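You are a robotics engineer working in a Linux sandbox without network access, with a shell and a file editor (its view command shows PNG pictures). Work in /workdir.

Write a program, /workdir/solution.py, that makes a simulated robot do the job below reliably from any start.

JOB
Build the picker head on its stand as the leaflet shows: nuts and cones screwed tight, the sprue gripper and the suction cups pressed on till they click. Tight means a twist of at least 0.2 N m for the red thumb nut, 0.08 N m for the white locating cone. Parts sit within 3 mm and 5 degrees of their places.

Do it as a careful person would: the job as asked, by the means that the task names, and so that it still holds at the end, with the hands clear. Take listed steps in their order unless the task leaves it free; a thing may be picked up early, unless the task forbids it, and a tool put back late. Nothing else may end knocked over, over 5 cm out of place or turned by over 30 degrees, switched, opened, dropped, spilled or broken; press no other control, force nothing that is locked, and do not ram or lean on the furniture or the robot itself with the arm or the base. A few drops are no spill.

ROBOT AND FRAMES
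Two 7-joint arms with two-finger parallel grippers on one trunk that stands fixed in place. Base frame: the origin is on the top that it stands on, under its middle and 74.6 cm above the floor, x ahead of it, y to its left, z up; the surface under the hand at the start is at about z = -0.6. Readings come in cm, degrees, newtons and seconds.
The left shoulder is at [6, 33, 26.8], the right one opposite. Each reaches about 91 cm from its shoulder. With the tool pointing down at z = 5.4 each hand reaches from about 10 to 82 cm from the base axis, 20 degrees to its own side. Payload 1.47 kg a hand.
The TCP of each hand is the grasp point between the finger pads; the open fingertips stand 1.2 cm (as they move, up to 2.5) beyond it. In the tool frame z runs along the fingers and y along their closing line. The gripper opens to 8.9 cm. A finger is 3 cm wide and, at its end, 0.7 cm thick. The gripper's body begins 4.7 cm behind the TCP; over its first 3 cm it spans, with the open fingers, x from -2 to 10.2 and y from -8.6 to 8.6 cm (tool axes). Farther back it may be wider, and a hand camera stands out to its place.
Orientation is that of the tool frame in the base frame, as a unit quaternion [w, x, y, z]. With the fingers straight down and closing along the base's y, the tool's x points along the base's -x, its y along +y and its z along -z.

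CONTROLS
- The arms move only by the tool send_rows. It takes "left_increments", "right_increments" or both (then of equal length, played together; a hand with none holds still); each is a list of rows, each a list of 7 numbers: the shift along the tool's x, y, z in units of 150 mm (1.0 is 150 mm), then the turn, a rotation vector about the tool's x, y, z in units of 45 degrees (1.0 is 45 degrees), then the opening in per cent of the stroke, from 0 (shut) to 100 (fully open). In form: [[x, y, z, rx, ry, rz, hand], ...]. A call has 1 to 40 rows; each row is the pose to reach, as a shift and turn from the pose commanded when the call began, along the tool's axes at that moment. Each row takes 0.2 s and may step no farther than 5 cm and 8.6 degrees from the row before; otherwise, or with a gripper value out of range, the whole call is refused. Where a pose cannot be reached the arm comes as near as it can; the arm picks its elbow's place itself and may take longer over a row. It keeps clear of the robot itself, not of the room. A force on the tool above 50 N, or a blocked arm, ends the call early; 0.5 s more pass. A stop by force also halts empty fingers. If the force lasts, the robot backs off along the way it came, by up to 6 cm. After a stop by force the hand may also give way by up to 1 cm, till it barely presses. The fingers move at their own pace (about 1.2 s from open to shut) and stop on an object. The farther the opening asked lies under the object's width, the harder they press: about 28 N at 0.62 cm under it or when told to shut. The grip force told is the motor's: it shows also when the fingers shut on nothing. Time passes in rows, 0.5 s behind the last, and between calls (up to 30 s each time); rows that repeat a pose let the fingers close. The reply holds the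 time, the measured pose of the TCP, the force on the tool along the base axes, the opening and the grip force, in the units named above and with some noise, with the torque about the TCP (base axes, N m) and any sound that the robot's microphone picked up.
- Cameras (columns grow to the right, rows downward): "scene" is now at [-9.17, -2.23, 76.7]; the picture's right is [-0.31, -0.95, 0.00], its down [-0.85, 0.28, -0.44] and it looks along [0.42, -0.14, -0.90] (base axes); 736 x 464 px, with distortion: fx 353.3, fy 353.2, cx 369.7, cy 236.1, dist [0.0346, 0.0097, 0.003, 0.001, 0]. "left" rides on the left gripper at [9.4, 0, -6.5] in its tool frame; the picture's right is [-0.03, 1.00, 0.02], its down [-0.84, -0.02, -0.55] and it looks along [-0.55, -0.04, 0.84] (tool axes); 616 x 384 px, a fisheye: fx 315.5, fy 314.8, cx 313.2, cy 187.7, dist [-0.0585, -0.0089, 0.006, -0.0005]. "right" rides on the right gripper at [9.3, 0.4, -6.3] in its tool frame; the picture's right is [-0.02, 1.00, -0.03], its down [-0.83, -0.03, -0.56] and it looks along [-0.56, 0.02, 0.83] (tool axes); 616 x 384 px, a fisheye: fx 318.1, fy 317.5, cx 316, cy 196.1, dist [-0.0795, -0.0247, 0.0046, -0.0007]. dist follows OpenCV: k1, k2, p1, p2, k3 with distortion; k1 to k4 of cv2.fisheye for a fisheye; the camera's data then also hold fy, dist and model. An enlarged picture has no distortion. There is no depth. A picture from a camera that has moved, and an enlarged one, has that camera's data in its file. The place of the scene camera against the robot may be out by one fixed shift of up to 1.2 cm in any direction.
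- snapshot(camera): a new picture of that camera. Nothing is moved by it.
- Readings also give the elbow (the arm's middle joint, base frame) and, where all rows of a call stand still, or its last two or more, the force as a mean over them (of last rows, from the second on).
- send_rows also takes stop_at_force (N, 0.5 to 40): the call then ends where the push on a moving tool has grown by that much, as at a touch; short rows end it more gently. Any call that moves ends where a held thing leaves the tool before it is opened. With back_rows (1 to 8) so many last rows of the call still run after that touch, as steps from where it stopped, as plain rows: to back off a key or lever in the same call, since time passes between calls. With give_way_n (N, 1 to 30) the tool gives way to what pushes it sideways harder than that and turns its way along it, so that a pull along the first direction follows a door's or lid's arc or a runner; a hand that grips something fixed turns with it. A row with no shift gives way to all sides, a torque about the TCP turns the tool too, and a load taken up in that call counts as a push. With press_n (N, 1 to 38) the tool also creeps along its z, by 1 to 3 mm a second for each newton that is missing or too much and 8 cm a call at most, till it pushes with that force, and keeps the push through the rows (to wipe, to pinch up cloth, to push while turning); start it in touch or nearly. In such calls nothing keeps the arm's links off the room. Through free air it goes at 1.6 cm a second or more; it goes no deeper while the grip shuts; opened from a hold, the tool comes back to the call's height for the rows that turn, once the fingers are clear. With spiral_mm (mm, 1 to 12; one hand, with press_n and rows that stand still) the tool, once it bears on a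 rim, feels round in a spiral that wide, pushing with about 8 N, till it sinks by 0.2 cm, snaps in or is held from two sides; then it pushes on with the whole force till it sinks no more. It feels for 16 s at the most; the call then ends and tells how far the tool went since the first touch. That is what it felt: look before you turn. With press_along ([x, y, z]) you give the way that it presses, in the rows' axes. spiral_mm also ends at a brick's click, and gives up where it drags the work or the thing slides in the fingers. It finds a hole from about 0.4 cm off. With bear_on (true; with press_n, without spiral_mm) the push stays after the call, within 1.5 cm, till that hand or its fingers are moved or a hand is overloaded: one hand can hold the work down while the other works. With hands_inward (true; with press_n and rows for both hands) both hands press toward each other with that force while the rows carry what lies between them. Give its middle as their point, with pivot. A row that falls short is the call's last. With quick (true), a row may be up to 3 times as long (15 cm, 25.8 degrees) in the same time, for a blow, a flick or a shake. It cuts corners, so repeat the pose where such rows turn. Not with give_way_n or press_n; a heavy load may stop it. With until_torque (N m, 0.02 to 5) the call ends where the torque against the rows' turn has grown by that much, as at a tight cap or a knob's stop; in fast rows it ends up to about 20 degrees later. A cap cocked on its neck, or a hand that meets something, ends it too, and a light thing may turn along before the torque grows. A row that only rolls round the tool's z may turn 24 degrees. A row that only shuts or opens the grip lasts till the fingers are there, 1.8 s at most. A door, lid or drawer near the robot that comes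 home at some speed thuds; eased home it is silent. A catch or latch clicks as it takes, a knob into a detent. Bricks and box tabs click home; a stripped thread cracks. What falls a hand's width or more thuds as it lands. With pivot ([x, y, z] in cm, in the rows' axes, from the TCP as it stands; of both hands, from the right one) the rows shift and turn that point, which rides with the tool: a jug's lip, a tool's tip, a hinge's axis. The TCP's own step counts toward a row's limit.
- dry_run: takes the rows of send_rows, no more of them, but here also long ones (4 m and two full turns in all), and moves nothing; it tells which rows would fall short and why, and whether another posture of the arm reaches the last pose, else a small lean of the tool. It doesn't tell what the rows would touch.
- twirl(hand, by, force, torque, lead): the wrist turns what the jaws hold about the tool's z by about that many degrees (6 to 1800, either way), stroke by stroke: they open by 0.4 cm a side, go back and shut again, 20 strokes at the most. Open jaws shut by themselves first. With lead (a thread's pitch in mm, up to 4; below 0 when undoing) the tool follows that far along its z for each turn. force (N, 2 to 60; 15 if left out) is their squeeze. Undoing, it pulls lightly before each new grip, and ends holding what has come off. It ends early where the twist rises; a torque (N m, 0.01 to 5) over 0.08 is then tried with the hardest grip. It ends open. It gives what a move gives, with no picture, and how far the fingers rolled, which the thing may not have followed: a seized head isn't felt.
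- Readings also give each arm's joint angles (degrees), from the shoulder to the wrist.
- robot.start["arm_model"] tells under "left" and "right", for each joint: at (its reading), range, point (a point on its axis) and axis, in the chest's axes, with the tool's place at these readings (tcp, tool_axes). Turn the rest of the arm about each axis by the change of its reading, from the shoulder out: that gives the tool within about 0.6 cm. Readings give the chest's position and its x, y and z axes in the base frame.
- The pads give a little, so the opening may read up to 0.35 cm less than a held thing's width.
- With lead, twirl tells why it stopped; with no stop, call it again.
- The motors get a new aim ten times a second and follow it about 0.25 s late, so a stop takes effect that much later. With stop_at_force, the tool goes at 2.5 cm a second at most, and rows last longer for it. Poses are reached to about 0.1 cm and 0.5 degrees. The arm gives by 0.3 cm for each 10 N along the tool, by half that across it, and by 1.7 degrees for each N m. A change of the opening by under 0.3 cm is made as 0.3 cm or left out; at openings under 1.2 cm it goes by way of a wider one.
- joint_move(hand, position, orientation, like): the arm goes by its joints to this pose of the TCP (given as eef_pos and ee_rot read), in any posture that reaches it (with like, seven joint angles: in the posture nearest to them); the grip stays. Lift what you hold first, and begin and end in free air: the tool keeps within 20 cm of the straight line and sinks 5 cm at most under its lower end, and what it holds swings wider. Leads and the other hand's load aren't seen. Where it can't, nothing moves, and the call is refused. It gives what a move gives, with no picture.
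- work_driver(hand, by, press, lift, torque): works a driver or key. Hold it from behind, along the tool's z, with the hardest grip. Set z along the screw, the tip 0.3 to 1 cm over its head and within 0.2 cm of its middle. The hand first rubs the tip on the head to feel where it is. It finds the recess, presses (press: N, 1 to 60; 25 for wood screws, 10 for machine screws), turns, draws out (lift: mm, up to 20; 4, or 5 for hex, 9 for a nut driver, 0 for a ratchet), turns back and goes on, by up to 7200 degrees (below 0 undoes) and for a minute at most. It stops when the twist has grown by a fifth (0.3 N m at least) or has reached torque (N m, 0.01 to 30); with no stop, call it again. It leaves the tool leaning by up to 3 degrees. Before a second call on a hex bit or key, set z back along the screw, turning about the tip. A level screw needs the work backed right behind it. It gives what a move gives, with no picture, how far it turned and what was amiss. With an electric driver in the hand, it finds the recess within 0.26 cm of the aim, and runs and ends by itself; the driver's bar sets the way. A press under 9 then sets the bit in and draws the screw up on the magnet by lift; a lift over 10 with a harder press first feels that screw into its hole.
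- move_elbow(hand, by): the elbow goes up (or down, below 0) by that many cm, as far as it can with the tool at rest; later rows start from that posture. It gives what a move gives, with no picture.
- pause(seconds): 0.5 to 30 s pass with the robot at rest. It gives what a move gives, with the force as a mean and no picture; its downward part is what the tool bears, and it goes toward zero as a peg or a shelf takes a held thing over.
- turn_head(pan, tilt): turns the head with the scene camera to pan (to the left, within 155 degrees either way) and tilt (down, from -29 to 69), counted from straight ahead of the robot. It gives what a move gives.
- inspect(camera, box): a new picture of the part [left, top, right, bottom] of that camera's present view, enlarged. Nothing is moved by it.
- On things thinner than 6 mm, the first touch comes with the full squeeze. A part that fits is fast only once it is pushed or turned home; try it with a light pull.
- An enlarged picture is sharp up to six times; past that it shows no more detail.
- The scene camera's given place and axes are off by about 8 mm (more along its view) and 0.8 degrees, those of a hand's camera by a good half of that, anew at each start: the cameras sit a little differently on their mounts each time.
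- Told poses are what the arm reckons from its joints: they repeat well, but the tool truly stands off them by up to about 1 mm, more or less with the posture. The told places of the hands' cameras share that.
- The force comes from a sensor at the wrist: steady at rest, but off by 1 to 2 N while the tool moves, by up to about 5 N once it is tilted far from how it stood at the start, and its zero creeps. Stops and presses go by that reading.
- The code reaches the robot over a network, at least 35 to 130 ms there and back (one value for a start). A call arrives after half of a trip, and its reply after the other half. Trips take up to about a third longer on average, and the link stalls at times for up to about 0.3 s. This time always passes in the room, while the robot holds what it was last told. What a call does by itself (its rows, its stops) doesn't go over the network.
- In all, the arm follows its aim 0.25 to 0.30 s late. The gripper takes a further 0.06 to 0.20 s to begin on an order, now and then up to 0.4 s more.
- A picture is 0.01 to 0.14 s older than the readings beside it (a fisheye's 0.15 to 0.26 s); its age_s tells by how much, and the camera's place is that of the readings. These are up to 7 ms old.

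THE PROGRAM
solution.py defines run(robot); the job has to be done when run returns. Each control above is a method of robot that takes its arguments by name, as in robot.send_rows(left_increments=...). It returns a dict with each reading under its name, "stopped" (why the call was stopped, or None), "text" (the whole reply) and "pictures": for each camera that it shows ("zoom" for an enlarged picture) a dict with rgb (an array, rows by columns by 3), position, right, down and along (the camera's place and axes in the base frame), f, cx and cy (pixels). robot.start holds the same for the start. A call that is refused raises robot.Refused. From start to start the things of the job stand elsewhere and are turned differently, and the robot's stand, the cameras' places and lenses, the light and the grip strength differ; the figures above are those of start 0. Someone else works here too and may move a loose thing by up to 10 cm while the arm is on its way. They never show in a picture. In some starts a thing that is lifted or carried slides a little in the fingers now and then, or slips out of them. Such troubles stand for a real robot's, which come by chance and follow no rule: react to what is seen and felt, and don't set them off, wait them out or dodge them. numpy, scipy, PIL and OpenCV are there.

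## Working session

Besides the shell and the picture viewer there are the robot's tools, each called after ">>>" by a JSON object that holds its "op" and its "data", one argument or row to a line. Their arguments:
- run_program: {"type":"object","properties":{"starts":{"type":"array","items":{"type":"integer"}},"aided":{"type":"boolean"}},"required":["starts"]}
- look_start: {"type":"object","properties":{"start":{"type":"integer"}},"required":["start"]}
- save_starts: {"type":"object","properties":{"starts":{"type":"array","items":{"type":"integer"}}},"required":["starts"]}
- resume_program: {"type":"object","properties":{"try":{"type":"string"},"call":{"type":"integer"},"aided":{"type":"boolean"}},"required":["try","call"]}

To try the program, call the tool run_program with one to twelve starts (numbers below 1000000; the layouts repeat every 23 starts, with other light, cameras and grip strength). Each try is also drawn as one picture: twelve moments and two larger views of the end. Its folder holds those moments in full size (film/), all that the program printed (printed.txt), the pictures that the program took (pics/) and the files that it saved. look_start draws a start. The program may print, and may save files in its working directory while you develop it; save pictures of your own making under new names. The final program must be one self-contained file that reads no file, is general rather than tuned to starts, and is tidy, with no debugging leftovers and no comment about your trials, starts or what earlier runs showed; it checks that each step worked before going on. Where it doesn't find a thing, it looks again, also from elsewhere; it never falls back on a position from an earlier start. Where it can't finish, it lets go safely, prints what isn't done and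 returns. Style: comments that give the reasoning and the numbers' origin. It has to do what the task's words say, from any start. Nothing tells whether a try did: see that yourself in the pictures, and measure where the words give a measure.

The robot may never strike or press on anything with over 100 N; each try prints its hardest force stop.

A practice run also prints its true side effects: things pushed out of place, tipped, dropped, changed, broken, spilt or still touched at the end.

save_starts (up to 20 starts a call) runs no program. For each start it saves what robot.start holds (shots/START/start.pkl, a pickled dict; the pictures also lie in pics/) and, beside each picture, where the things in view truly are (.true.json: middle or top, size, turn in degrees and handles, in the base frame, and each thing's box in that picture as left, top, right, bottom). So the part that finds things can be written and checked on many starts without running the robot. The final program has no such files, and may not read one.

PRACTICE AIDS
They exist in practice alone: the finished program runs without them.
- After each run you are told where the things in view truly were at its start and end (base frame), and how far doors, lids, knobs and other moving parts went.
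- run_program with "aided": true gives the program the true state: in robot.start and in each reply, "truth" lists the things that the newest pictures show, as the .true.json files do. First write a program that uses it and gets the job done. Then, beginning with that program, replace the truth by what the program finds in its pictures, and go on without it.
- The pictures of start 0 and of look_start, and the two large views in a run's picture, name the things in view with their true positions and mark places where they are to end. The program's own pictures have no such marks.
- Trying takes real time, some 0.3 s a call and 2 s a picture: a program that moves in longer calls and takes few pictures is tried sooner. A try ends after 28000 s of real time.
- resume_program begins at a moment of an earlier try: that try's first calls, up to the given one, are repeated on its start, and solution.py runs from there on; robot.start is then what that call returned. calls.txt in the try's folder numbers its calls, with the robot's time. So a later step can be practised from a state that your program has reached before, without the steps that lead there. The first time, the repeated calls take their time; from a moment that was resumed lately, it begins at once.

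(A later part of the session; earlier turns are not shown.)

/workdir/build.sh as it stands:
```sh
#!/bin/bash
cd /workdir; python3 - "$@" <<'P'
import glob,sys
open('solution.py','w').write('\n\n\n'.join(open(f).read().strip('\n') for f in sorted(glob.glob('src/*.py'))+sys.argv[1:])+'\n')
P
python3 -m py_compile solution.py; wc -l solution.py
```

```bash
cd /workdir && sed -n 1,290p src/h_job.py
```

```text
# ----------------------------------------------------------------- the job

class Hands:
    """The robot's moves and looks, kept clear of the room."""

    def __init__(self, robot):
        self.link = Link(robot)
        self.arms = [Arm(self.link, name) for name in ("left", "right")]
        self.head = Camera()
        self.surveys = 0
        self.room = Room(self.look_along_bench())
        self.planner = Planner(self.room, self.arms)

    def view(self, picture, camera):
        bodies, links = [], []
        for arm in self.arms:
            own = arm.camera is camera
            bodies += [Body(finger_shape(arm.width), arm.pose), *[Body(PALM, arm.pose)] * (not own)]
            links += arm.balls(arm.joints)[:2 if own else 4]
        return View(picture, camera, bodies, np.vstack(links))

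    def look(self, arm, point=None, radius=None):
        """A picture lags by up to 0.26 s, so the arm rests first."""
        self.link("pause", seconds=0.5)
        return self.view(arm.picture(point, radius), arm.camera)

    def look_along_bench(self):
        """Before an arm moves, the head finds the bench, and with it the walls."""
        views = []
        for pan in (-55, 55, 0):
            self.link("turn_head", pan=pan, tilt=60)
            self.link("pause", seconds=0.5)
            picture = self.link("snapshot", camera="scene")["pictures"]["scene"]
            views.append(self.view(picture, self.head))
        self.head.learn_colours(views)
        return find_bench(views)

    def take_route(self, arm, joints):
        if abs(joints - arm.joints).max() < 8 and norm(arm.forward(joints)[0].p - arm.pose.p) < 0.3:
            return True
        route = self.planner.route(arm, joints)
        for stop in route or ():
            arm.swing(stop)
        return bool(route)

    def park(self, arm, work):
        return any(self.take_route(arm, joints) for joints in self.planner.parkings(arm, work)[:3])

    def travel(self, arm, pose, then=()):
        """To a pose; the other arm first makes room for it and for the poses that follow."""
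        planner, other = self.planner, self.planner.other(arm)
        postures = [arm.posture(p) for p in (pose, *then)]
        if any(joints is None for joints in postures):
            raise Trouble(f"the {arm.name} arm can't reach there", look_again=False)
        work = np.vstack([planner.whole_arm(arm, joints) for joints in postures])
        if ball_gap(planner.whole_arm(other, other.joints)[8:], work) > 6:
            if self.take_route(arm, postures[0]):
                return
        if not (self.park(other, work) and self.take_route(arm, postures[0])):
            # A hand close to the other arm's shoulder keeps that from turning.
            self.park(arm, planner.whole_arm(other, other.joints))
            self.park(other, work)
            if not self.take_route(arm, postures[0]):
                raise Trouble(f"there is no clear way for the {arm.name} arm", look_again=False)

    def go_to_any(self, arm, poses):
        """To the first of these poses that leaves ample room; tells whether there was one."""
        obstacles = self.room.obstacles()
        for pose in poses:
            joints = arm.posture(pose)
            if joints is not None and min(
                    self.planner.gaps(arm, pose, joints, arm.opening, obstacles)) >= AMPLE:
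                try:
                    self.travel(arm, pose)
                    return True
                except Trouble:
                    return False
        return False

    def survey(self):
        """Pictures of the whole bench from 46 cm up, from other places in each round."""
        views, round_ = [], self.surveys
        self.surveys += 1
        for arm in sorted(self.arms, key=lambda arm: -abs(arm.pose.p[1])):
            arm.set_opening(FULL_OPENING)
        for arm in sorted(self.arms, key=lambda arm: abs(arm.pose.p[1])):
            own, shift = [], (0, 17, -15)[round_ % 3]
            stations = [(70, 28), (30, 38), (-15, 33), (-70, 28)]
            if arm.joints[0] < 0:
                stations.reverse()
            for bearing, reach in stations:
                poses = []
                for nearer, yaw in itertools.product((0, 6, 12), np.roll([-90, 90], round_)):
                    # A pitch of 30 degrees points the camera straight down.
                    eye = arm.perch(arm.inward * (bearing + shift), reach - nearer, 46, arm.inward * yaw)
                    poses.append(eye @ Pose(turn(Y, 30)) @ Pose(p=-arm.mount.p))
                if self.go_to_any(arm, poses):
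                    own.append(self.look(arm))
            own = own or [self.look(arm)]
            if arm.camera.white is None:
                arm.camera.learn_colours(own)
            views += own
        return views

    def go_to_see(self, arm, point, yaw, height, pitch):
        """Aim the fingers at a point, from as near to the way asked as there is room for."""
        yaw += heading(point - arm.shoulder) + 180
        return self.go_to_any(arm, [
            Pose(pointing_down(yaw + spin, pitch), point) @ Pose(p=-(height + up) * Z)
            for up in (0, 6, 12) for spin in (0, 20, -20, 40, -40)])

    def look_around(self, point, radius):
        """Close pictures of a place from all sides, by the arm that has it in easier reach."""
        views = []
        for arm in sorted(self.arms, key=lambda arm: abs(level_distance(point, arm.shoulder) - 45)):
            arm.set_opening(FULL_OPENING)
            for yaw in (-135, -45, 45, 135):
                if self.go_to_see(arm, point, yaw, 18, -8):
                    views.append(self.look(arm, point, radius))
            if len(views) > 2:
                break
        return views

    def approach(self, reach):
        """To the beginning of a reach's straight way, if the robot agrees to the rest."""
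        arm = reach.arm
        self.travel(arm, reach.hover, [reach.pose])
        if not arm.can_follow([reach.pose]):
            raise Trouble(f"the {arm.name} arm would come too near itself", look_again=False)

    def back_off(self, arm, back):
        arm.slide(arm.pose.shifted(0.3 * back), 0.7)
        arm.glide(arm.pose.shifted(0.7 * back))

    def rise(self, reach):
        self.back_off(reach.arm, (reach.hover.p[2] - reach.arm.pose.p[2]) * Z)


class Job(Hands):
    def __init__(self, robot):
        super().__init__(robot)
        self.doubted = []        # where parts seemed to lie but did not
        self.map_is_stale = False

    # Getting to know the bench.

    def prepare(self):
        room, views = self.room, []

        def find_and_measure():
            views.extend(self.survey())
            room.stand, room.leaflet = None, find_leaflet(views, room.bench, 0)
            room.stand = find_stand(views, room.bench, room.fixtures())
            if not room.stand:
                raise Trouble("the stand is nowhere to be seen")
            room.level = 0
            room.map_fixtures(views)
            views.extend(self.calibrate())
            room.leaflet = find_leaflet(views, room.bench, room.level) or room.leaflet
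            self.update_map(views)

        for arm in self.arms:
            arm.slide(arm.pose.shifted((TALLEST_THING + 10 - arm.pose.p[2]) * Z))
        if not self.persist(find_and_measure):
            raise Trouble("the stand could not be measured")

    def calibrate(self):
        """Measure the stand and both hand cameras together, from pictures all round it. Pictures
        leave open how far along the tool a camera sits; a touch on the plate settles that."""
        room, outlines, wide = self.room, [], []
        cameras = [arm.camera for arm in self.arms]
        for arm in sorted(self.arms, key=lambda arm: norm(arm.pose.p - room.stand.middle)):
            stand = room.stand
            for yaw, height, pitch in ((-140, 24, 10), (-85, 9, 0), (-20, 27, 20), (20, 12, 0),
                                       (85, 26, 20), (140, 9, 0)):
                if self.go_to_see(arm, stand.pose.p, yaw, height, pitch):
                    view = self.look(arm, stand.middle, 10.5)
                    stand, outline = sight_stand(view, stand, [0] if outlines else [0, 90])
                    if outline:
                        outlines.append(outline)
                        room.stand = room.stand.at(Pose(stand.pose.R, room.stand.pose.p))
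                    if height > 20:
                        wide.append(self.view(arm.picture(), arm.camera))
        if min(sum(o.view.camera is camera for o in outlines) for camera in cameras) < 2:
            raise Trouble("the stand can't be made out from near")
        room.stand = adjust_cameras(outlines, room.stand, cameras)
        room.stand = adjust_cameras(outlines, room.stand, cameras, self.feel_plate())
        room.level = room.stand.pose.p[2] - room.scale * PLATE_HEIGHT
        return wide

    def feel_plate(self):
        """The plate's height, felt with the fingertips on both sides of the socket."""
        opening, obstacles = 3.6, self.room.obstacles([self.room.stand])
        over = self.room.stand.pose.p + (fingertip(opening) + 1.2) * Z
        best = self.planner.cheapest(
            [(Reach(arm, Pose(pointing_down(yaw), over), HOVER * Z, opening, norm(arm.pose.p - over) / 30),)
             for arm in self.arms for yaw in heading(self.room.stand.pose.R[:, 1]) + np.arange(0, 360, 30)],
            lambda reach: self.planner.price(reach, obstacles))
        if not best:
            raise Trouble("the stand is out of reach")
        reach, arm = best[0], best[0].arm
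        arm.set_opening(opening)
        self.approach(reach)
        arm.slide(reach.pose, 0.5, stop_at_force=4)
        touched = arm.slide(reach.pose.shifted(-2.4 * Z), 0.15, stop_at_force=3)["stopped"]
        top = arm.pose.p[2] - fingertip(arm.width)
        self.back_off(arm, reach.back + Z)
        return top if touched else None

    def update_map(self, views=()):
        """Find the loose parts; while some are lacking, look again from other places."""
        room, views = self.room, list(views)
        for round_ in range(3):
            if round_ or not views:
                views += self.survey()
            room.map_parts(views, self.doubted)
            if not any(map(room.lacking, KINDS)):
                break
        room.map_fixtures(views)
        self.map_is_stale = False

    # Taking parts and setting them down.

    def locate(self, arm, part):
        """A close look at a loose part, which may also lie otherwise than the map has it."""
        room = self.room
        view = self.look(arm, part.middle, max(part.radius + 2, 5.5))
        others, span = room.bodies([part]), part.radius + 2.5
        chart = Chart([view], part.middle - span, part.middle + span, 0.15, others)
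        by_colour = pick_out(chart, part.kind, room.scale, part.bottom, others)[1]
        seen, share = max((fit_resting([view], guess, 1.0, others)
                           for guess in (part, by_colour) if guess), key=lambda fit: fit[1])
        if share < 0.4:
            self.doubted.append(part.middle)
            raise Trouble(f"the {part.kind.name} is not where it was")
        room.loose[room.loose.index(part)] = seen
        return seen

    def pick(self, part, reach, grip):
        arm, room, name = reach.arm, self.room, part.kind.name
        arm.set_opening(reach.opening)
        with self.planner.trying(reach):
            self.approach(reach)
            seen = self.locate(arm, part)
            exact, width = replace(reach, pose=grip.pose(seen)), grip.closing(seen)[1]
            change = norm(exact.pose.p - reach.pose.p) + 2 * norm(exact.pose.R - reach.pose.R)
            if (change > 2 or angle_between(seen.pose.axis, part.pose.axis) > 25
                    or width != grip.closing(part)[1]
                    or (change > 0.12 and self.planner.price(exact, room.obstacles([seen])) == np.inf)):
                raise Trouble(f"the {name} needs another grip", look_again=False)
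            arm.glide(exact.hover)
            if arm.slide(exact.pose, 0.5, stop_at_force=4)["stopped"]:
                if norm(arm.pose.p - exact.pose.p) > 0.3:
                    self.back_off(arm, exact.hover.p - arm.pose.p)
                    raise Trouble(f"the fingers met something on the way to the {name}")
                arm.slide(arm.pose.shifted(0.12 * Z))
            arm.set_opening(width - SQUEEZE)
            for _ in range(4):
                if not arm.stay(2)["stopped"]:
                    break
            if not arm.is_gripping() or arm.width > width + 0.4:
                arm.set_opening(reach.opening)
                self.back_off(arm, reach.back)
                raise Trouble(f"the fingers did not get the {name}")
        # The closing fingers have pushed it to their middle.
        held = seen.moved(arm.pose.inverse())
        arm.load = held.shifted(-held.middle[1] * Y)
        room.loose.remove(seen)
        self.back_off(arm, reach.back)

    def measure_load(self, arm):
        """See how the part lies in the fingers. It can only have slid along the pads and swung
        about their closing line; that is believed where it explains the picture clearly better."""
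        tool = arm.pose
        part = arm.load.moved(tool)
        view = self.look(arm, part.middle, 1.15 * part.radius + 0.9)
        arm.check_grip()
        if part.kind is CUP:
            across = unit(np.cross(tool.R[:, 1], part.pose.axis))
            axes = np.c_[across, np.cross(part.pose.axis, across), part.pose.axis]
            part = replace(part, pose=Pose(axes, part.pose.p), shape=Flattened(
                CUP_SHAPE, arm.width / (2 * part.scale * CUP_SHAPE.half[1])))
        steady = search_body([view], [part], 0.2, 0.04, axes=tool.R.T[:2])
        steady, share = fit_body([view], steady, [0.1, 0.05, 0.04, 0.5, 1, 0.5], (), tool.R, 0.1)
        part, most = (steady, 24) if share > 0.6 else (part, 100)
        guesses = [part.at(part.pose.turned(turn(tool.R[:, 1], swing), part.grip_point))
                   for swing in spaced(-most, most, 8 / part.radius)]
        slid = search_body([view], guesses, 0.9, 0.08, axes=tool.R.T[::2])
        slid, slid_share = fit_body([view], slid, [0.4, 0.1, 0.4, 0.5, 6, 0.5], (), tool.R)
        seen = slid if slid_share > max(share + 0.12, 0.5) else steady
```

```bash
cd /workdir && sed -n 290,560p src/h_job.py; cat harness.py main.py
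```

```text
        seen = slid if slid_share > max(share + 0.12, 0.5) else steady
        arm.load = arm.load.at(tool.inverse() @ seen.pose)

    def put_down(self, arm):
        """Set the held part on a roomy spot, upright if the grip allows it."""
        room, name = self.room, arm.load.kind.name
        width = arm.opening + SQUEEZE
        reach = self.planner.putting(arm, arm.load, width, arm.pose.p)
        if not reach:
            raise Trouble(f"there is no place for the {name}", look_again=False)
        spot = reach.pose(arm.load.middle)
        with self.planner.trying(reach):
            self.approach(reach)
            self.measure_load(arm)
            planned = np.degrees(np.arcsin(reach.pose.R[2, 0]))
            change = levelling(arm.load, planned)[1] - planned
            if abs(change) > 10:
                raise Trouble(f"the {name} has swung in the fingers", look_again=False)
            R, fall = reach.pose.R @ turn(Y, change), fall_of(arm.load, width, planned + change)
            part = arm.load.moved(Pose(R))
            pose = Pose(R, [*(spot - part.middle)[:2], room.level + fall - part.bottom])
            arm.glide(pose.shifted(reach.back))
            if not arm.slide(pose.shifted(0.8 * Z), 0.5, stop_at_force=4)["stopped"]:
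                arm.slide(pose.shifted(-0.4 * Z * (not fall)), 0.12, stop_at_force=3)
            arm.check_grip()
            if arm.pose.p[2] > pose.p[2] + 1.2:
                self.back_off(arm, reach.back)
                raise Trouble(f"something lies where the {name} was to go")
        part, arm.load = arm.load.moved(arm.pose), None
        room.loose.append(part.settled(room.level))
        arm.set_opening(reach.opening)
        self.back_off(arm, reach.back)

    def move_aside(self, part):
        """Take a part to a roomy spot and, if it lies, stand it up. Tells whether it could."""
        plan = self.planner.moving(part)
        if plan:
            self.pick(part, *plan)
            self.put_down(plan[0].arm)
        return bool(plan)

    def make_ready(self, wanted):
        """Move one of these parts to a roomy spot, or else a part that hems them in."""
        in_the_way = [part for part in self.room.loose if part not in wanted and any(
            other.distance(part.skin(1.0), 9).min() < 5 for other in wanted)]
        if not any(self.move_aside(part) for part in wanted + in_the_way):
            raise Trouble("no part that is needed can be taken")

    def clear_the_stand(self):
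        shut_in = list(filter(self.planner.will_be_shut_in, self.room.loose))
        while shut_in:
            self.make_ready(shut_in)
            shut_in = [part for part in shut_in if part in self.room.loose]

    # Mounting.

    def go_over(self, seat, arms):
        """Bring the best of these hands over a seat; gives its reach."""
        reach = self.planner.mounting(arms, seat)
        if not reach:
            raise Trouble(f"the {seat.kind.name}'s seat is out of reach")
        with self.planner.trying(reach):
            self.approach(reach)
        return reach

    def seat_as_seen(self, view, seat, others=()):
        """A seat by the stand in this very picture, which cancels the arm's error of pose."""
        stand, built = self.room.stand, self.room.built
        if seat.kind is not RAIL:
            stand, built = replace(stand, shape=STAND_WITH_RAILS), built[len(RAIL.seats):]
        seen, share = fit_body([view], stand, [0.12, 0.12, 0.08, 0.05, 0.05, 0.2], [*built, *others])
        return seat.moved(seen.pose @ stand.pose.inverse()) if share > 0.3 else seat

    def insert(self, arm, seat):
        """Bring the held part onto its seat, as far as it goes without force, and let go."""
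        room, kind = self.room, seat.kind
        reach, entry = self.go_over(seat, [arm]), room.scale * kind.entry
        arm.glide(reach.pose.shifted((entry + 2.5) * Z), 1.5)
        self.measure_load(arm)
        if angle_between(arm.load.pose.axis, -Z) > 10:
            raise Trouble(f"the {kind.name} has swung in the fingers", look_again=False)
        held = arm.load.moved(arm.pose)
        target = self.seat_as_seen(self.view(arm.picture(room.stand.middle, 10), arm.camera), seat, [held])
        R = turn_onto(held.pose.axis, Z)
        if not kind.is_round:
            R = turn(Z, wrap(2 * (heading(target.pose.R[:, 0]) - heading(R @ held.pose.R[:, 0]))) / 2) @ R
        home = arm.pose.turned(R, held.pose.p).shifted(target.pose.p - held.pose.p)
        for _ in range(2):       # the second move takes up what the first fell short
            arm.slide(home.shifted((entry + 0.4) * Z), 0.5, stop_at_force=4)
        with self.planner.trying(reach):
            for spiral in (0, 2, 4):
                if spiral:
                    arm.stay(2, press_n=6, spiral_mm=spiral)
                else:
                    arm.slide(home.shifted(-0.1 * Z), 0.2, stop_at_force=4)
                arm.check_grip()
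                if arm.pose.p[2] - home.p[2] < room.scale * SLIDES_TO[kind]:
                    break
            else:
                self.rise(reach)
                raise Trouble(f"the {kind.name} does not go onto its seat", look_again=False)
        arm.load = None
        arm.set_opening(reach.opening)
        self.rise(reach)

    def screw_tight(self, reach, part, is_cocked):
        """Twirl a nut or a cone that stands on its thread; one that has gone tight too high is
        first backed off. Tells whether the twist was reached."""
        arm, (torque, lead) = reach.arm, TIGHT[part.kind]
        if not self.planner.can_twirl(reach):
            raise Trouble(f"there is no room to turn the {part.kind.name}")
        arm.set_opening(reach.opening)
        pose = Grip(heading(reach.pose.R[:, 1]) - 90).pose(part).shifted(0.1 * Z)
        for _ in range(2):
            arm.check_arrival(arm.slide(pose, 0.5, stop_at_force=5), pose)
        if is_cocked:
            self.link("twirl", hand=arm.name, by=-360, force=30, lead=-lead)
        for _ in range(6):       # a call ends after a minute; the nut takes five turns
            stopped = self.link("twirl", hand=arm.name, by=1800, force=15, torque=torque,
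                                lead=lead)["stopped"] or ""
            if stopped:
                break
        arm.set_opening(reach.opening)
        self.rise(reach)
        slipped_at = re.search(r"about ([\d.]+) N m", stopped)
        return float(slipped_at[1]) > 0.8 * torque if slipped_at else "rose to the torque" in stopped

    def press_home(self, reach, part):
        """Press on a part's top with the shut fingers. A catch takes up to 35 N, and in a grip
        the part would slide from about 22 N on."""
        arm = reach.arm
        arm.set_opening(0)
        pose = Pose(reach.pose.R, part.point(2 * part.shape.half[2] * Z) + fingertip(0) * Z)
        if not arm.slide(pose.shifted(0.7 * Z), 0.5, stop_at_force=4)["stopped"]:
            arm.slide(pose.shifted(-0.4 * Z), 0.2, stop_at_force=4)
        if arm.pose.p[2] < pose.p[2] + 0.6:         # or else they have met something else
            arm.bear_down(41)
        self.rise(reach)

    def inspect_seat(self, arm, seat):
        """The part as it stands on a seat and its height over it; None twice if there is none."""
        room = self.room
        arm.set_opening(6)
        view = self.look(arm, (room.stand.middle + seat.middle) / 2, 10)
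        seat = self.seat_as_seen(view, seat, [seat])
        if seat.kind is not RAIL:
            view = self.view(arm.picture(seat.middle + Z, seat.radius + 1.5), arm.camera)
        others = room.fixtures()
        guesses = [seat.shifted(up * Z) for up in spaced(0, room.scale * seat.kind.entry, 0.1)]
        # From one picture, higher looks much like farther; so it is sought off its axis only last.
        for aside, tilt in ((0.04, 0.7), (0.3, 4)):
            part = search_body([view], guesses, aside, 0.04, others)
            part, share = fit_body([view], part, [0.1, 0.1, 0.3, tilt, tilt, tilt], others,
                                   reach=0.04 + aside)
            if share > 0.4:
                return part, part.pose.p[2] - seat.pose.p[2]
        return None, None

    def recover(self, trouble):
        """Note what a mishap may have changed, and lift a hand that is left close to something."""
        print(f"Trying again: {trouble}.")
        self.map_is_stale |= trouble.look_again
        for arm in self.arms:
            hand = np.vstack(self.planner.hand(arm.pose, arm.opening))
            height = self.room.floor_gap(hand)
            if height < 3 or (height < 12 and self.room.gap(hand, self.room.obstacles()) < 0.5):
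                arm.slide(arm.pose.shifted(5 * Z), 0.5, stop_at_force=10)

    def fetch(self, seat):
        """Take up a part for a seat, if need be after setting it upright or into the open."""
        if self.map_is_stale:
            self.update_map()
        if not self.room.built:
            self.clear_the_stand()
        for _ in range(4):
            if plan := self.planner.direct(seat):
                self.pick(*plan)
                return plan[1].arm
            self.make_ready([part for part in self.room.loose if part.kind is seat.kind])
        raise Trouble(f"no {seat.kind.name} could be made ready")

    def empty_the_hands(self):
        for arm in self.arms:
            if arm.load:
                self.put_down(arm)

    def fill(self, seat):
        """Put a part on a seat and fasten it. Each round does the one thing that is next by what
        has been seen, so that the work goes on from wherever a mishap has left it."""
        room, kind, clicks = self.room, seat.kind, self.link.clicks
        may_be_there = tight = False
        tolerance = 0.28         # just under the job's 3 mm
        for _ in range(16):
            try:
                self.empty_the_hands()
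                if not may_be_there:
                    arm = self.fetch(seat)
                    may_be_there, tight, clicks = True, False, self.link.clicks
                    self.insert(arm, seat)
                reach = self.go_over(seat, self.arms)
                part, height = self.inspect_seat(reach.arm, seat)
                is_fast = tight if kind in TIGHT else kind not in CLICKING or self.link.clicks > clicks
                if not part:
                    may_be_there = False
                    self.map_is_stale |= room.lacking(kind) > 0
                elif is_fast and height < tolerance:
                    return
                elif height > room.scale * SLIDES_TO[kind] + 0.25 or kind in (RAIL, STEM):
                    room.loose.append(part)          # it has caught, and is taken up anew
                    may_be_there = False
                elif kind in TIGHT:
                    # What goes tight at the same height twice over was only misjudged.
                    tolerance += 0.1 * tight
                    tight = self.screw_tight(reach, part, is_cocked=tight)
                else:
                    self.press_home(reach, part)
            except Trouble as trouble:
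                self.recover(trouble)
                may_be_there |= not any(part.kind is kind for part in room.loose)
        raise Trouble(f"no {kind.name} could be mounted")

    def build(self):
        self.prepare()
        for kind in KINDS:
            for place in kind.seats:
                seat = self.room.seat(kind, place)
                self.fill(seat)
                self.room.built.append(seat)

    def withdraw(self):
        """Set down what is still held, and take the hands well away from the work."""
        self.empty_the_hands()
        for arm in self.arms:
            arm.set_opening(FULL_OPENING)
            if arm.pose.p[2] < 25:
                self.go_to_any(arm, [arm.pose.shifted(up * Z) for up in (12, 6)])

    def persist(self, step):
        """Do a step, with two more tries after a mishap. Tells whether it went through."""
        for _ in range(3):
            try:
                step()
                return True
            except Trouble as trouble:
                self.recover(trouble)
        return False


def run(robot):
    job = Job(robot)
    try:
        job.build()
        print("The picker head is built.")
    except Trouble as trouble:
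        names = [kind.name for kind in KINDS for _ in kind.seats][len(job.room.built):]
        print(f"Giving up: {trouble}. Not mounted: {', '.join(names)}.")
    job.persist(job.withdraw)
import pickle,time,traceback,sys,functools,os
OUT=os.getcwd()
LOG=open('log.txt','w'); REC=open('rec.pkl','wb'); DEPTH=[0]; NCALL=[0]; CPU=[time.process_time()]
np.set_printoptions(precision=2,suppress=True,linewidth=200)
def say(*a): print(' '*DEPTH[0]+' '.join(map(str,a)),file=LOG,flush=True)
def fmt(x):
    if isinstance(x,Part): return f'{x.kind.name.split()[-1]}@{fmt(x.middle)}/{x.lean:.0f}'
    if isinstance(x,Body): return f'body@{fmt(x.pose.p)}y{heading(x.pose.R[:,0]):.1f}k{x.scale:.3f}'
    if isinstance(x,Reach): return f'{x.arm.name[0].upper()}{fmt(x.pose)}o{x.opening:.1f}c{x.cost:.1f}'
    if isinstance(x,Pose): return f'{fmt(x.p)}y{wrap(heading(x.R[:,1])-90):.0f}p{np.degrees(np.arcsin(np.clip(x.R[2,0],-1,1))):.0f}'
    if isinstance(x,Grip): return f'G({x.yaw:.0f},{x.pitch:.0f},{x.aside})'
    if isinstance(x,Arm): return x.name[0].upper()
    if isinstance(x,View): return 'view'
    if isinstance(x,Kind): return x.name
    if isinstance(x,np.ndarray): return '['+' '.join(f'{v:.2f}' if len(x)<7 else f'{v:.0f}' for v in x.ravel()[:9])+']'
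    if isinstance(x,(list,tuple)): return '('+' '.join(map(fmt,x[:16]))+')' if not (x and isinstance(x[0],View)) else f'{len(x)}views'
    if isinstance(x,(float,np.floating)): return f'{x:.2f}'
    return str(x)[:60]
def record(control,a,r): pickle.dump((control,a,{**r,'pictures':{k:{**p,'rgb':cv2.imencode('.png',np.asarray(p['rgb'],np.uint8),[cv2.IMWRITE_PNG_COMPRESSION,1])[1]} for k,p in r.get('pictures',{}).items()}}),REC); REC.flush()
_call=Link.__call__
def _logged(self,control,**a):
    cpu=time.process_time()-CPU[0]
    h=a.get('hand') or a.get('camera') or ('left' if 'left_increments' in a else 'right' if 'right_increments' in a else '')
    opt={k:v for k,v in a.items() if k not in('hand','camera','left_increments','right_increments','position','orientation','like')}
    try: r=_call(self,control,**a)
    except Trouble as e:
        pickle.dump((control,a,str(e)),REC); REC.flush(); say('. REFUSED',control,h,a.get('position'),str(e)[:200]); CPU[0]=time.process_time(); raise
    NCALL[0]+=1
    record(control,a,r)
    t=[l for l in r['text'].split('\n') if not l.startswith(('left_','right_','chest','head','time','stopped','stops so','left joints','right joints','every row'))]
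    line=[f'. {NCALL[0]}',r.get('time',''),f'cpu{cpu:.0f}' if cpu>1.5 else '',control.replace('send_rows','rows'),h[:1].upper(),len(a.get(h+'_increments',[])) or '',opt or '']
    if control in('send_rows','joint_move','twirl'): line+=[fmt(np.array(r[h+'_eef_pos'])),'F',r[h+'_contact_force'],'w',r[h+'_gripper_width'],r[h+'_grasp_force']]
    if control in('joint_move','twirl'): line+=[fmt(np.array(r[h+'_joint angles']))]
    if control=='joint_move' and abs(np.array(r[h+'_joint angles'])-a['like']).max()>5: line+=['UNLIKE',fmt(np.array(a['like']))]
    if r['stopped']: line+=['STOP:',r['stopped'].split('; the commanded')[0]]
    if control not in('snapshot','inspect'): line+=[t or '']
    if control!='pause' or t or cpu>1.5: say(*[x for x in line if x!=''])
    CPU[0]=time.process_time()
    return r
Link.__call__=_logged
def trace(cls,*names,enter=True,nargs=9):
    for name in names:
        f=getattr(cls,name,None) if cls else globals().get(name)
        if f is None: continue
        def make(f,name):
            @functools.wraps(f)
            def g(*a,**k):
                args=' '.join(fmt(x) for x in a[bool(cls):][:nargs] if not callable(x) or isinstance(x,Pose))
                if enter: say('>',name,args)
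                DEPTH[0]+=1
                try: r=f(*a,**k)
                except Trouble as e:
                    DEPTH[0]-=1
                    if not getattr(e,'said',0):
                        say('!',name,'TROUBLE',e); e.said=1
                        if 'JOB' in globals() and not os.path.exists(f'{OUT}/t{NCALL[0]}.gz'): JOB.args=a[1:]; dump_state(JOB,f'{OUT}/t{NCALL[0]}.gz')
                    raise
                DEPTH[0]-=1
                if r is not None or not enter: say('<',name,'' if enter else args,'=',fmt(r))
                return r
            return g
        if cls: setattr(cls,name,make(f,name))
        else: globals()[name]=make(f,name)
def _named(): return {k:v for k,v in globals().items() if isinstance(v,(Kind,Shape)) and k.isupper() or isinstance(v,type) and v.__module__==Pose.__module__}
def dump_state(job,path):
    N={id(v):k for k,v in _named().items()}; N[id(job.link.robot)]='ROBOT'
    class P(pickle.Pickler):
        def persistent_id(s,o): return N.get(id(o))
    import gzip
    with gzip.open(path,'wb',1) as f: P(f).dump(job)
def load_state(path,robot=None):
    class U(pickle.Unpickler):
        def persistent_load(s,k): return robot if k=='ROBOT' else globals()[k]
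    import gzip
    return U(gzip.open(path)).load()
trace(Hands,'look_along_bench','survey','approach','go_to_any',nargs=1)
trace(Job,'calibrate','feel_plate','update_map','locate','pick','measure_load','put_down','move_aside','clear_the_stand','insert','screw_tight','press_home','inspect_seat','make_ready','recover')
trace(Planner,'direct','moving',enter=False)
trace(Planner,'route',enter=False,nargs=1)
trace(None,'find_stand','find_leaflet','find_bench','adjust_cameras',enter=False,nargs=0)
_fit=fit_body; FITS=open('fits.pkl','wb')
def fit_body(views,body,*a,**k):
    r=_fit(views,body,*a,**k); who=sys._getframe(1).f_code.co_name
    if len(views)==1: v=views[0]; pickle.dump(dict(n=NCALL[0],who=who,kind=getattr(body,'kind',None) and body.kind.name,R=r[0].pose.R,p=r[0].pose.p,k=r[0].scale,share=r[1],cam=(v.camera.fix.R,v.camera.fix.p,v.camera.white,v.camera.bench),stand=JOB.room.stand and (JOB.room.stand.pose.R,JOB.room.stand.pose.p),level=JOB.room.level),FITS); FITS.flush()
    if len(views)==1: say('~',who,fmt(r[0]),'moved',fmt(r[0].middle-body.middle),fmt(turn_vector(r[0].pose.R@body.pose.R.T)),'share',fmt(r[1]))
    return r
_map=Room.map_parts
def _m(self,*a): _map(self,*a); say('MAP',fmt(self.loose),'rack',fmt(self.rack),'level',fmt(self.level))
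Room.map_parts=_m
_fill=Job.fill
def _f(self,seat,*a):
    say('=== FILL',len(self.room.built),fmt(seat),'call',NCALL[0]); dump_state(self,f'{OUT}/f{len(self.room.built)}.gz'); return _fill(self,seat,*a)
Job.fill=_f
class Enough(BaseException): pass
_recover=Job.recover; TROUBLES=[]; MAXT=6
def _r(self,t):
    TROUBLES.append(t)
    if len(TROUBLES)>MAXT: raise Enough
    return _recover(self,t)
Job.recover=_r
_init=Job.__init__
def _i(self,robot): globals()['JOB']=self; _init(self,robot)
Job.__init__=_i
_run=run
def run(robot):
    record('start',{},robot.start)
    try: _run(robot)
    except Enough: print('too many troubles')
    except Exception: say(traceback.format_exc()); print('EXC',traceback.format_exc()[-700:])
```

```bash
cd /workdir && cat mock.py mdbg.py dbg.py ed.py lg.py; cat tmp/s3.py; cat x7.py
```

```text
"""mock.py SEED...  kinematic mock of the whole job (seeds <100: known layouts). Logs in tmp/mock/SEED/."""
import os,sys,glob,copy
os.environ['OMP_NUM_THREADS']=os.environ['OPENBLAS_NUM_THREADS']='1'
exec(open('/workdir/dev.py').read())
NAMES={'rail':RAIL,'nut':NUT,'cone':CONE,'gripper':SPRUE,'stem':STEM,'cup':CUP}
LAY=pickle.load(open('/workdir/tmp/layouts.pkl','rb'))
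def place(kind,k,level,xy,yaw,rest=0):
    p=list(resting_parts(kind,k,level))[rest].spun(yaw); return p.shifted([xy[0]-p.middle[0],xy[1]-p.middle[1],0])
def sep(a,b): return b.distance(a.skin(.4),3).min()
def layout(seed):
    rng=np.random.default_rng(seed); s=seed if seed<100 else list(LAY)[seed%8]; l=LAY[s]; b=l['bench']; lv=l['level']; k=l['stand'][2]
    M=Pose() if seed<100 else Pose().turned(turn(Z,rng.uniform(-5,5)),l['stand'][0]).shifted([rng.uniform(-1,2),rng.uniform(-2,2),0])
    if seed>=100: k=rng.uniform(.92,1.07)
    room=Room(fixed(Box(2*b[2][0],2*b[2][1],-1,0),pose=M@Pose(turn(Z,b[1]),b[0]))); room.level=lv
    room.stand=Body(STAND,M@Pose(turn(Z,b[1]+90),[*l['stand'][0][:2],lv+4.4*k]),k)
    for t in l['T']:
        P=M@Pose(turn(Z,t['yaw']),[*t['centre'][:2],lv])
        if t['name']=='leaflet': room.leaflet=Body(LEAFLET_SHAPE,P,t['size'][0]/43.5)
        if t['name']=='stem rack': room.rack=Body(RACK_SHAPE,P,k)
        if seed<100 and (kind:=NAMES.get(t['name'].split()[-1])): room.loose.append(place(kind,k,lv,t['centre'],t['yaw']))
    if seed>=100:
        rel={kind:[] for kind in KINDS}
        for m in LAY.values():
            for t in m['T']:
                if (kind:=NAMES.get(t['name'].split()[-1])): rel[kind].append(Pose(turn(Z,m['bench'][1]),m['stand'][0]).local(np.array(t['centre'])))
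        F=Pose(room.bench.pose.R,room.stand.pose.p)
        for kind in KINDS:
            pool=rel[kind] if kind is RAIL else rel[kind]*3+sum((rel[q] for q in KINDS[1:]),[])
            while room.lacking(kind):
                p=place(kind,k,lv,F(pool[rng.integers(len(pool))]+rng.normal(0,3.5,3)),rng.uniform(0,360))
                if fits_in(room,p): room.loose.append(p)
    return room
def fits_in(room,p):
    return inset(room.bench,p.skin(1)).min()>4 and all(sep(p,o)>(.2 if o.shape in(STAND,STAND_FOOT) and p.spins_freely else .9) for o in room.bodies()) and min(level_distance(p.middle,f.pose.p) for f in ARM_FEET+[MAST[0]])>10 and norm(p.middle)<75
class Robot:
    class Refused(Exception): pass
    def __init__(s): s.start=pickle.load(open('/workdir/shots/0/start.pkl','rb')); s.worst=[]
    def out(s,arm=None,q=None,T=None,stopped=None,text=''):
        r=dict(stopped=stopped,text=text,pictures={})
        if arm:
            x,y,z,w=Rotation.from_matrix(T.R).as_quat(); n=arm.name
            r.update({n+'_eef_pos':T.p,n+'_ee_rot':[w,x,y,z],n+'_joint angles':q,n+'_gripper_width':arm.opening,n+'_grasp_force':20,n+'_contact_force':[0,0,0]})
        return r
    def arm(s,n): return JOB.arms[n.startswith('right')]
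    def pause(s,**k): return s.out()
    def dry_run(s,**k): return s.out()
    def joint_move(s,hand,like,**k): a=s.arm(hand); q=np.array(like); return s.out(a,q,a.forward(q)[0])
    def twirl(s,hand,**k):
        a=s.arm(hand); q=a.joints; q[6]=RNG.uniform(-170,170); return s.out(a,q,Pose(a.forward(q)[0].R,a.pose.p),'rose to the torque') if min(JOB.planner.gaps(a,a.forward(q)[0],q,a.opening,[(m,.5) for m in MAST]))>-.5 else s.out(stopped='rose to the torque')
    def send_rows(s,**k):
        key=[n for n in k if n.endswith('_increments')][0]; a=s.arm(key); r=np.array(k[key][-1]); T=a.pose@Pose(turn(r[3:6],45),r[:3]*15); q=a.posture(T)
        if q is None or abs(q-a.joints).max()>200:
            q=a.joints
            for _ in range(20):
                F,P,A=a.forward(q); J=np.vstack([np.cross(A,F.p-P).T*np.pi/180,A.T/5]); q=np.clip(q+J.T@np.linalg.solve(J@J.T+1e-4*np.eye(6),np.r_[T.p-F.p,turn_vector(T.R@F.R.T)/5]),*(a.limits+[-3,3]).T)
            T=a.forward(q)[0]
        return s.out(a,q,T,text='heard: snap' if a.opening==0 else '')
def prepare(self):
    self.room=ROOM; self.planner=Planner(self.room,self.arms)
    for arm in self.arms: self.link('joint_move',hand=arm.name,like=arm.posture(arm.perch(-10*arm.inward,25,40,90)).tolist())
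def update_map(self,views=()): self.map_is_stale=False; STAT['maps']+=1
def locate(self,arm,part):
    if getattr(part,'seen',0): return part
    seen=part.spun(0 if part.spins_freely else RNG.normal(0,1.)).shifted([*RNG.normal(0,.07,2),0]); seen.seen=1; self.room.loose[self.room.loose.index(part)]=seen; return seen
_insert=Job.insert
def insert(self,arm,seat): _insert(self,arm,seat); seat.there=1
def inspect_seat(self,arm,seat): arm.set_opening(6); return (seat,0.) if getattr(seat,'there',0) else (None,None)
_put=Job.put_down
def put_down(self,arm): STAT['puts']+=1; return _put(self,arm)
for f in(prepare,update_map,locate,insert,inspect_seat,put_down): setattr(Job,f.__name__,f)
Hands.look_along_bench=lambda s:ROOM.bench; Job.measure_load=lambda s,a:None; Job.seat_as_seen=lambda s,v,seat,o=():seat; Hands.view=lambda *a:None; Arm.picture=lambda *a:None
def setup(seed):
    global RNG,ROOM,STAT
    d=f'/workdir/tmp/mock/{seed}'; os.makedirs(d,exist_ok=True); os.chdir(d); RNG=np.random.default_rng(seed); STAT=dict(maps=0,puts=0)
    exec(compile(open('/workdir/harness.py').read(),'/workdir/harness.py','exec'),globals()); globals()['record']=lambda *a:None
def one(seed):
    global ROOM,MAXT
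    os.system(f'rm -rf /workdir/tmp/mock/{seed}'); setup(seed); ROOM=layout(seed); exec(open('/workdir/main.py').read(),globals()); MAXT=8
    import io,contextlib,collections
    t=time.process_time(); buf=io.StringIO(); say('MAP',fmt(ROOM.loose),'stand',fmt(ROOM.stand))
    with contextlib.redirect_stdout(buf): run(Robot())
    C=collections.Counter(l.replace('Trying again: ','') for l in buf.getvalue().splitlines() if 'is built' not in l)
    print(seed,'built',len(ROOM.built),f'{time.process_time()-t:.0f}s',NCALL[0],STAT['puts'],STAT['maps'],dict(C) or '',flush=True)
if __name__=='__main__':
    for seed in map(int,sys.argv[1:]):
        if len(sys.argv)==2: one(seed)
        elif not os.fork(): one(seed); os._exit(0)
        else: os.wait()
__name__='__main__'
import sys; ARGS=sys.argv[1:]; sys.argv[1:]=[]
exec(open('/workdir/mock.py').read()); setup(99); os.chdir('/workdir')
exec(open('/workdir/dbg.py').read())
def ms(seed,name): return load_state(f'/workdir/tmp/mock/{seed}/{name}.gz',Robot())
def plan(j,poses=(),S=8,half=30,c=None):
    """top view"""
    c=j.room.stand.middle if c is None else np.array(c); im=np.full((2*half*S,2*half*S,3),255,np.uint8); px=lambda p:(int((half-(p[1]-c[1]))*S),int((half-(p[0]-c[0]))*S))
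    for b in j.room.bodies():
        col={RAIL:(150,150,150),NUT:(0,0,255),CONE:(0,160,0),SPRUE:(0,120,200),STEM:(0,200,220),CUP:(255,0,0)}.get(getattr(b,'kind',0),(60,60,60))
        for s in b.shape.solids:
            P=b.point(s.skin(.5))
            if P[:,2].min()<50: cv2.polylines(im,[cv2.convexHull(np.array([px(p) for p in P]))],1,col,1,cv2.LINE_AA)
    for T,o in poses:
        for g in j.planner.hand(T,o):
            for p in g: cv2.circle(im,px(p),0,(255,0,255),-1)
    return im
import sys
def use(run):
    sys.argv[1:]=[run]; exec(open('/workdir/replay.py').read(),globals())
def st(run,name):
    import os
    p=f'/workdir/runs/{run}/{name}.gz'; return load_state(p if os.path.exists(p) else f'/workdir/runs/{run}/replay/{name}.gz')
def why(j,arm,q,opening=None,load=None):
    pl=j.planner; o=pl.other(arm); T=arm.forward(q)[0]; f,p=pl.hand(T,opening or arm.opening); g=arm.balls(q); G=dict(fing=f,palm=p,up=g[1],fore=g[2],wrist=g[3]); out=[]
    if load: G['load']=balls(load.moved(T).skin(.6),0)
    for n,b in G.items():
        for ob,m in j.room.obstacles():
            v=j.room.gap(b,[(ob,m)])
            if v<1.5 and v<j.room.gap(b,[]): out.append(f"{n}-{'clutter' if isinstance(ob,Clutter) else fmt(ob)}:{v:.1f}")
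        for w,v in dict(wall=j.room.gap(b,[]),floor=j.room.floor_gap(b),other=ball_gap(b,pl.whole_arm(o,o.joints))).items():
            if v<1.5: out.append(f'{n}-{w}:{v:.1f}')
        if n in('fing','palm','load'):
            for w,x in zip(('col','up','fore'),g):
                if ball_gap(b,x)<1.5: out.append(f'{n}-{w}:{ball_gap(b,x):.1f}')
    return out
def wide_views(j,run,upto=1e9,frm=0):
    """Fisheye views of a run, with the job's cameras."""
    out=[];n=-1;rd={};keep=j.link.readings
    for c,a,r in records('/workdir/runs/'+run):
        if isinstance(r,str): continue
        n+=1; rd={**rd,**r}
        if n>upto: break
        if c=='snapshot' and a['camera']!='scene' and n>=frm:
            j.link.readings=rd; v=j.view(decode(r)['pictures'][a['camera']],j.arms[a['camera']=='right'].camera); v.n=n; v.truth=r.get('truth'); out.append(v)
    j.link.readings=keep; return out
def readings(run,upto):
    n=-1;rd={}
    for c,a,r in records('/workdir/runs/'+run):
        if isinstance(r,str): continue
        n+=1; rd={**rd,**r}
        if n>=upto: return rd
def sub(f,a,b):
    f=f if '/' in f or f.endswith('.py') else __import__('glob').glob(f'/workdir/src/{f}_*.py')[0]
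    s=open(f).read(); assert s.count(a)==1,(f,s.count(a),a); open(f,'w').write(s.replace(a,b))
"""lg.py RUN            -> troubles with context
   lg.py RUN a b [all]  -> calls a..b"""
import sys,glob,re
for run in sorted(glob.glob(f'/workdir/runs/{sys.argv[1]}'+('' if '_' in sys.argv[1] else '*'))):
    L=open(run+'/log.txt').read().split('\n')
    def short(l):
        l=re.sub(r'stopped in row \d+ \(\w+ hand\): ','',l).replace('the force on the tool changed by as much as was asked','touch').replace("{'stop_at_force': ","{s")
        return re.sub(r'^ +',lambda m:' '*(len(m.group())//2),l).replace(', ',' ').replace("'",'')[:230]
    if len(sys.argv)==2:
        print('##',run[14:]); n=0
        for l in L:
            m=re.match(r' *\. (\d+)',l); n=int(m.group(1)) if m else n
            if 'TROUBLE' in l or 'REFUSED' in l or 'thud' in l or ('STOP' in l and not any(w in l for w in('as much as was asked','rose to the torque','sank and bears'))): print(n,short(l).strip())
        print('fills',[int(l.split()[-1]) for l in L if l.startswith('=== FILL')],'spirals',sum('spiral_mm' in l for l in L),'end',n)
    else:
        n=0
        for l in L:
            m=re.match(r' *\. (\d+)',l); n=int(m.group(1)) if m else n
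            if int(sys.argv[2])<=n<=int(sys.argv[3]) and (len(sys.argv)>4 or not re.search(r'joint_move(?!.*STOP)|snapshot|inspect [LR]|dry_run . \d+$|go_to_any|< route . = \(',l)): print(short(l))
import sys; S=sys.argv[1:]
exec(open('/workdir/dbg.py').read()); use('017_start0')
NAMES={'rail':RAIL,'nut':NUT,'cone':CONE,'gripper':SPRUE,'stem':STEM,'cup':CUP}
I=[];Lb=[];F={}
for s in S:
  seen=[]
  for c in ('c0','c1'):
    j=st(f'018_start{s}',c); wide,close,T=j.case; room=j.room
    for t in T:
        K=NAMES.get(t['name'].split()[-1]); p=np.array(t['centre'])
        if not K or level_distance(p,room.stand.middle)>11 or any(norm(b.middle-p)<.5 for b in room.built+room.loose) or any(norm(q-p)<.3 for q in seen): continue
        seen.append(p); t0=time.time()
        H=Haze(close,K,room.bodies()); m=room.stand.middle*[1,1,0]+room.level*Z
        P=H.peaks(m-[12,12,0],m+12,lambda x:True)
        k=int(np.argmin([norm(q-p) for q in P])) if P else None
        if k is None: print(s,c,K.name,'no peak'); continue
        part,share=H.part_at(P[k],room.scale); F[s,c,len(seen)]=(K.name,part.pose.R,part.pose.p)
        print(s,c,K.name,fmt(p),'peak',k,'of',len(P),fmt(P[k]-p),'err',fmt(part.middle-p),fmt(part.lean),fmt(share),round(time.time()-t0),flush=True)
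        v=close[1]; im=draw(v,[part],room.bodies()); u=v.project(p).astype(int).clip(100,516); I.append(im[u[1]-100:u[1]+100,u[0]-100:u[0]+100]); Lb.append(f'{s}{c} {share:.2f}')
tile(I,f'tmp/v{S[0]}.png',200,7,Lb); pickle.dump(F,open(f'tmp/stray{S[0]}.pkl','wb'))
def build(self):
    self.prepare(); room=self.room; rng=np.random.default_rng(int(room.stand.pose.p[0]*1000)); cases=[]
    nrails=1 if room.scale>1.05 else 2
    for place in RAIL.seats[:nrails]:
        seat=room.seat(RAIL,place); self.fill(seat); room.built.append(seat)
    for batch in ([RAIL if nrails==1 else CONE,STEM,CUP,NUT],[CONE,SPRUE,CUP,NUT]):
        for kind in batch:
            try:
                plans=[(p,self.planner.picking(p,self.arms,lambda g:not g.pitch,False)) for p in room.loose if p.kind is kind]
                part,(reach,grip)=min([x for x in plans if x[1]],key=lambda x:x[1][0].cost); arm=reach.arm
                self.pick(part,reach,grip)
                off=np.r_[rng.uniform(-5,5),rng.uniform(-4,4),16]
                for y in rng.permutation(12)*30:
                    pose=Pose(pointing_down(y,rng.uniform(-8,8)),room.stand.point(off)); q=arm.posture(pose)
                    if q is not None and min(self.planner.gaps(arm,pose,q,6,room.obstacles(),arm.load))>1.5: break
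                self.travel(arm,pose); arm.load=None; arm.set_opening(6); arm.stay(10)
            except (Trouble,ValueError) as e:
                say('skipped',e)
                try: self.empty_the_hands()
                except Trouble: pass
        wide=self.survey(); close=self.look_around(room.stand.pose.p,13)
        self.case=(wide,close,self.link.readings.get('truth')); dump_state(self,f'{OUT}/c{len(cases)}.gz'); cases.append(0); self.case=None
Job.build=build
```

```bash
cd /workdir && cat dev.py replay.py; ls runs | head -80; df -h . | tail -1
```

```text
import glob,pickle,json,sys,time
for f in sorted(glob.glob('/workdir/src/*.py')): exec(compile(open(f).read(),f,'exec'))
def draw(view,bodies,others=(),match=None,im=None):
    im=view.rgb[:,:,::-1].copy() if im is None else im
    for b in bodies:
        o=Outline(view,b,[x for x in [*bodies,*others] if x is not b])
        good=np.ones(len(o.pixels),bool)
        if match and len(good): o.match(match); good=(o.weights>0)&(abs(o.offsets)<1.5)
        for u,g in zip(o.pixels,good): cv2.circle(im,tuple(np.round(u*8).astype(int)),8,(0,255,0) if g else (255,0,255),-1,cv2.LINE_AA,3)
    return im
def tile(ims,out,sz=None,cols=3,labels=None):
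    H=max(i.shape[0] for i in ims);W=max(i.shape[1] for i in ims);o=[]
    for k,im in enumerate(ims):
        c=np.zeros((H,W,3),np.uint8); c[:im.shape[0],:im.shape[1]]=im
        if sz: c=cv2.resize(c,(sz,sz*H//W),interpolation=cv2.INTER_AREA)
        if labels is not None: cv2.putText(c,str(labels[k]),(5,16),0,.5,(0,255,255),1,cv2.LINE_AA)
        o.append(c)
    while len(o)%cols: o.append(o[0]*0)
    cv2.imwrite(out,np.vstack([np.hstack(o[i:i+cols]) for i in range(0,len(o),cols)]))
def tri(views,px):
    A=np.zeros((3,3));b=np.zeros(3)
    for v,u in zip(views,px):
        d=v.rays(np.array(u,float));M=np.eye(3)-np.outer(d,d);A+=M;b+=M@v.pose.p
    return np.linalg.solve(A,b)
np.set_printoptions(precision=3,suppress=True,linewidth=160)
def offline(start):
    class Rb: pass
    Rb.start=pickle.load(open(f'/workdir/shots/{start}/start.pkl','rb'))
    link=Link(Rb); return dict(left=Arm(link,'left'),right=Arm(link,'right'))
def mkview(p,A,cams):
    own=[Body(finger_shape(p['w']),Pose(*p['tool']))] if 'tool' in p else []
    B=[]
    for h,a in A.items():
        q=np.array(p['joints'][h]); g=a.balls(q); B+=g[:2]
        if h!=p['cam']: B+=g[2:]; T=a.forward(q)[0]; own+=[Body(PALM,T),Body(finger_shape(8.9),T)]
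    return View(p['pic'],cams[p['cam']],own,np.vstack(B))
"""python3 -i replay.py RUN [stop_call]: replays the recorded replies through the present sources (log in tmp/replay/log.txt)."""
import os,sys,glob
exec(open('/workdir/dev.py').read())
RUN=glob.glob(f'/workdir/runs/{sys.argv[1]}*')[-1] if '_' not in sys.argv[1] else '/workdir/runs/'+sys.argv[1]
def records(run):
    f=open(run+'/rec.pkl','rb')
    while True:
        try: yield pickle.load(f)
        except EOFError: return
def decode(r): return {**r,'pictures':{k:{**p,'rgb':cv2.imdecode(p['rgb'],-1)} for k,p in r['pictures'].items()}}
class Done(BaseException): pass
class Replayer:
    class Refused(Exception): pass
    def __init__(s,run,stop):
        s.it=records(run); s.start=decode(next(s.it)[2]); s.n=0; s.stop=stop
    def __getattr__(s,name):
        def f(**a):
            if s.n>=s.stop: raise Done('stop')
            c,b,r=next(s.it,(None,)*3)
            if c!=name or a.get('hand')!=b.get('hand') or a.get('camera')!=b.get('camera'): raise Done(f'diverged at {s.n+1}: {name} vs {c}')
            if isinstance(r,str): raise s.Refused(r)
            s.n+=1; return decode(r)
        return f
def include(f):
    os.makedirs(RUN+'/replay',exist_ok=True); os.chdir(RUN+'/replay'); exec(compile(open(f'/workdir/{f}.py').read(),f'/workdir/{f}.py','exec'),globals()); os.chdir('/workdir')
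include('harness'); REC=open('/dev/null','wb')
def record(*a): pass
def replay(stop=1e9):
    global FR
    include('main')
    try: _run(Replayer(RUN,stop))
    except Done as e:
        print(e); FR={}; tb=e.__traceback__
        while tb: FR[tb.tb_frame.f_code.co_name]=tb.tb_frame.f_locals; tb=tb.tb_next
def fits(run,src=None):
    """The single-view fits of a run: dicts with view, body, who, n, share."""
    P={};n=-1;rd={}
    for c,a,r in records(run):
        if isinstance(r,str): continue
        n+=1; rd={**rd,**r}
        if c in('snapshot','inspect'): P[n]=a['camera'],rd
    f=open((src or run)+'/fits.pkl','rb'); out=[]
    class F(dict):
        def __missing__(s,key):
            h,r=P[s['n']]; w,x,y,z=r[h+'_ee_rot']; s['tool']=Pose(Rotation.from_quat([x,y,z,w]).as_matrix(),r[h+'_eef_pos']); s['truth']=r.get('truth'); s['hand']=h
            s['view']=View(list(decode(r)['pictures'].values())[0],Camera(Pose(*s['cam'][:2]),*s['cam'][2:]),[Body(finger_shape(r[h+'_gripper_width']),s['tool'])],[]); return s[key]
    while True:
        try: d=F(pickle.load(f))
        except EOFError: return out
        kind=[k for k in KINDS if k.name==d['kind']]
        d['body']=Part(kind[0].shape,Pose(d['R'],d['p']),d['k'],kind[0]) if kind else Body(STAND,Pose(d['R'],d['p']),d['k']); out.append(d)
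001_start0
003_start0
004_start0
005_start0
006_start0
007_start0
008_start0
009_start0
009_start10
009_start11
009_start2
009_start4
009_start5
009_start6
009_start9
011_start0
011_start10
011_start11
011_start2
011_start4
011_start5
011_start6
011_start9
012_start0
013_start0
014_start0
015_start0
015_start2
015_start4
015_start6
016_start0
016_start2
016_start4
016_start6
017_start0
017_start1
017_start3
017_start5
017_start6
017_start7
017_start8
017_start9
018_start0
018_start1
018_start10
018_start3
018_start5
018_start7
/dev/vda        252G  5.9G   76G   8% /
```

```bash
cd /workdir && ./build.sh && (python3 mock.py 2 100 > tmp/m1.txt 2>&1 & python3 mock.py 106 4 > tmp/m2.txt 2>&1; wait; cat tmp/m1.txt tmp/m2.txt)
```

```text
2327 solution.py
2 built 2 171s 84 1 0 {'there is no clear way for the right arm.': 8, 'too many troubles': 1}
100 built 5 71s 291 5 8 {'no part that is needed can be taken.': 8, 'too many troubles': 1}
106 built 8 109s 1203 43 8 {'no cup stem could be made ready.': 8, 'too many troubles': 1}
4 built 15 111s 749 8 0 
```

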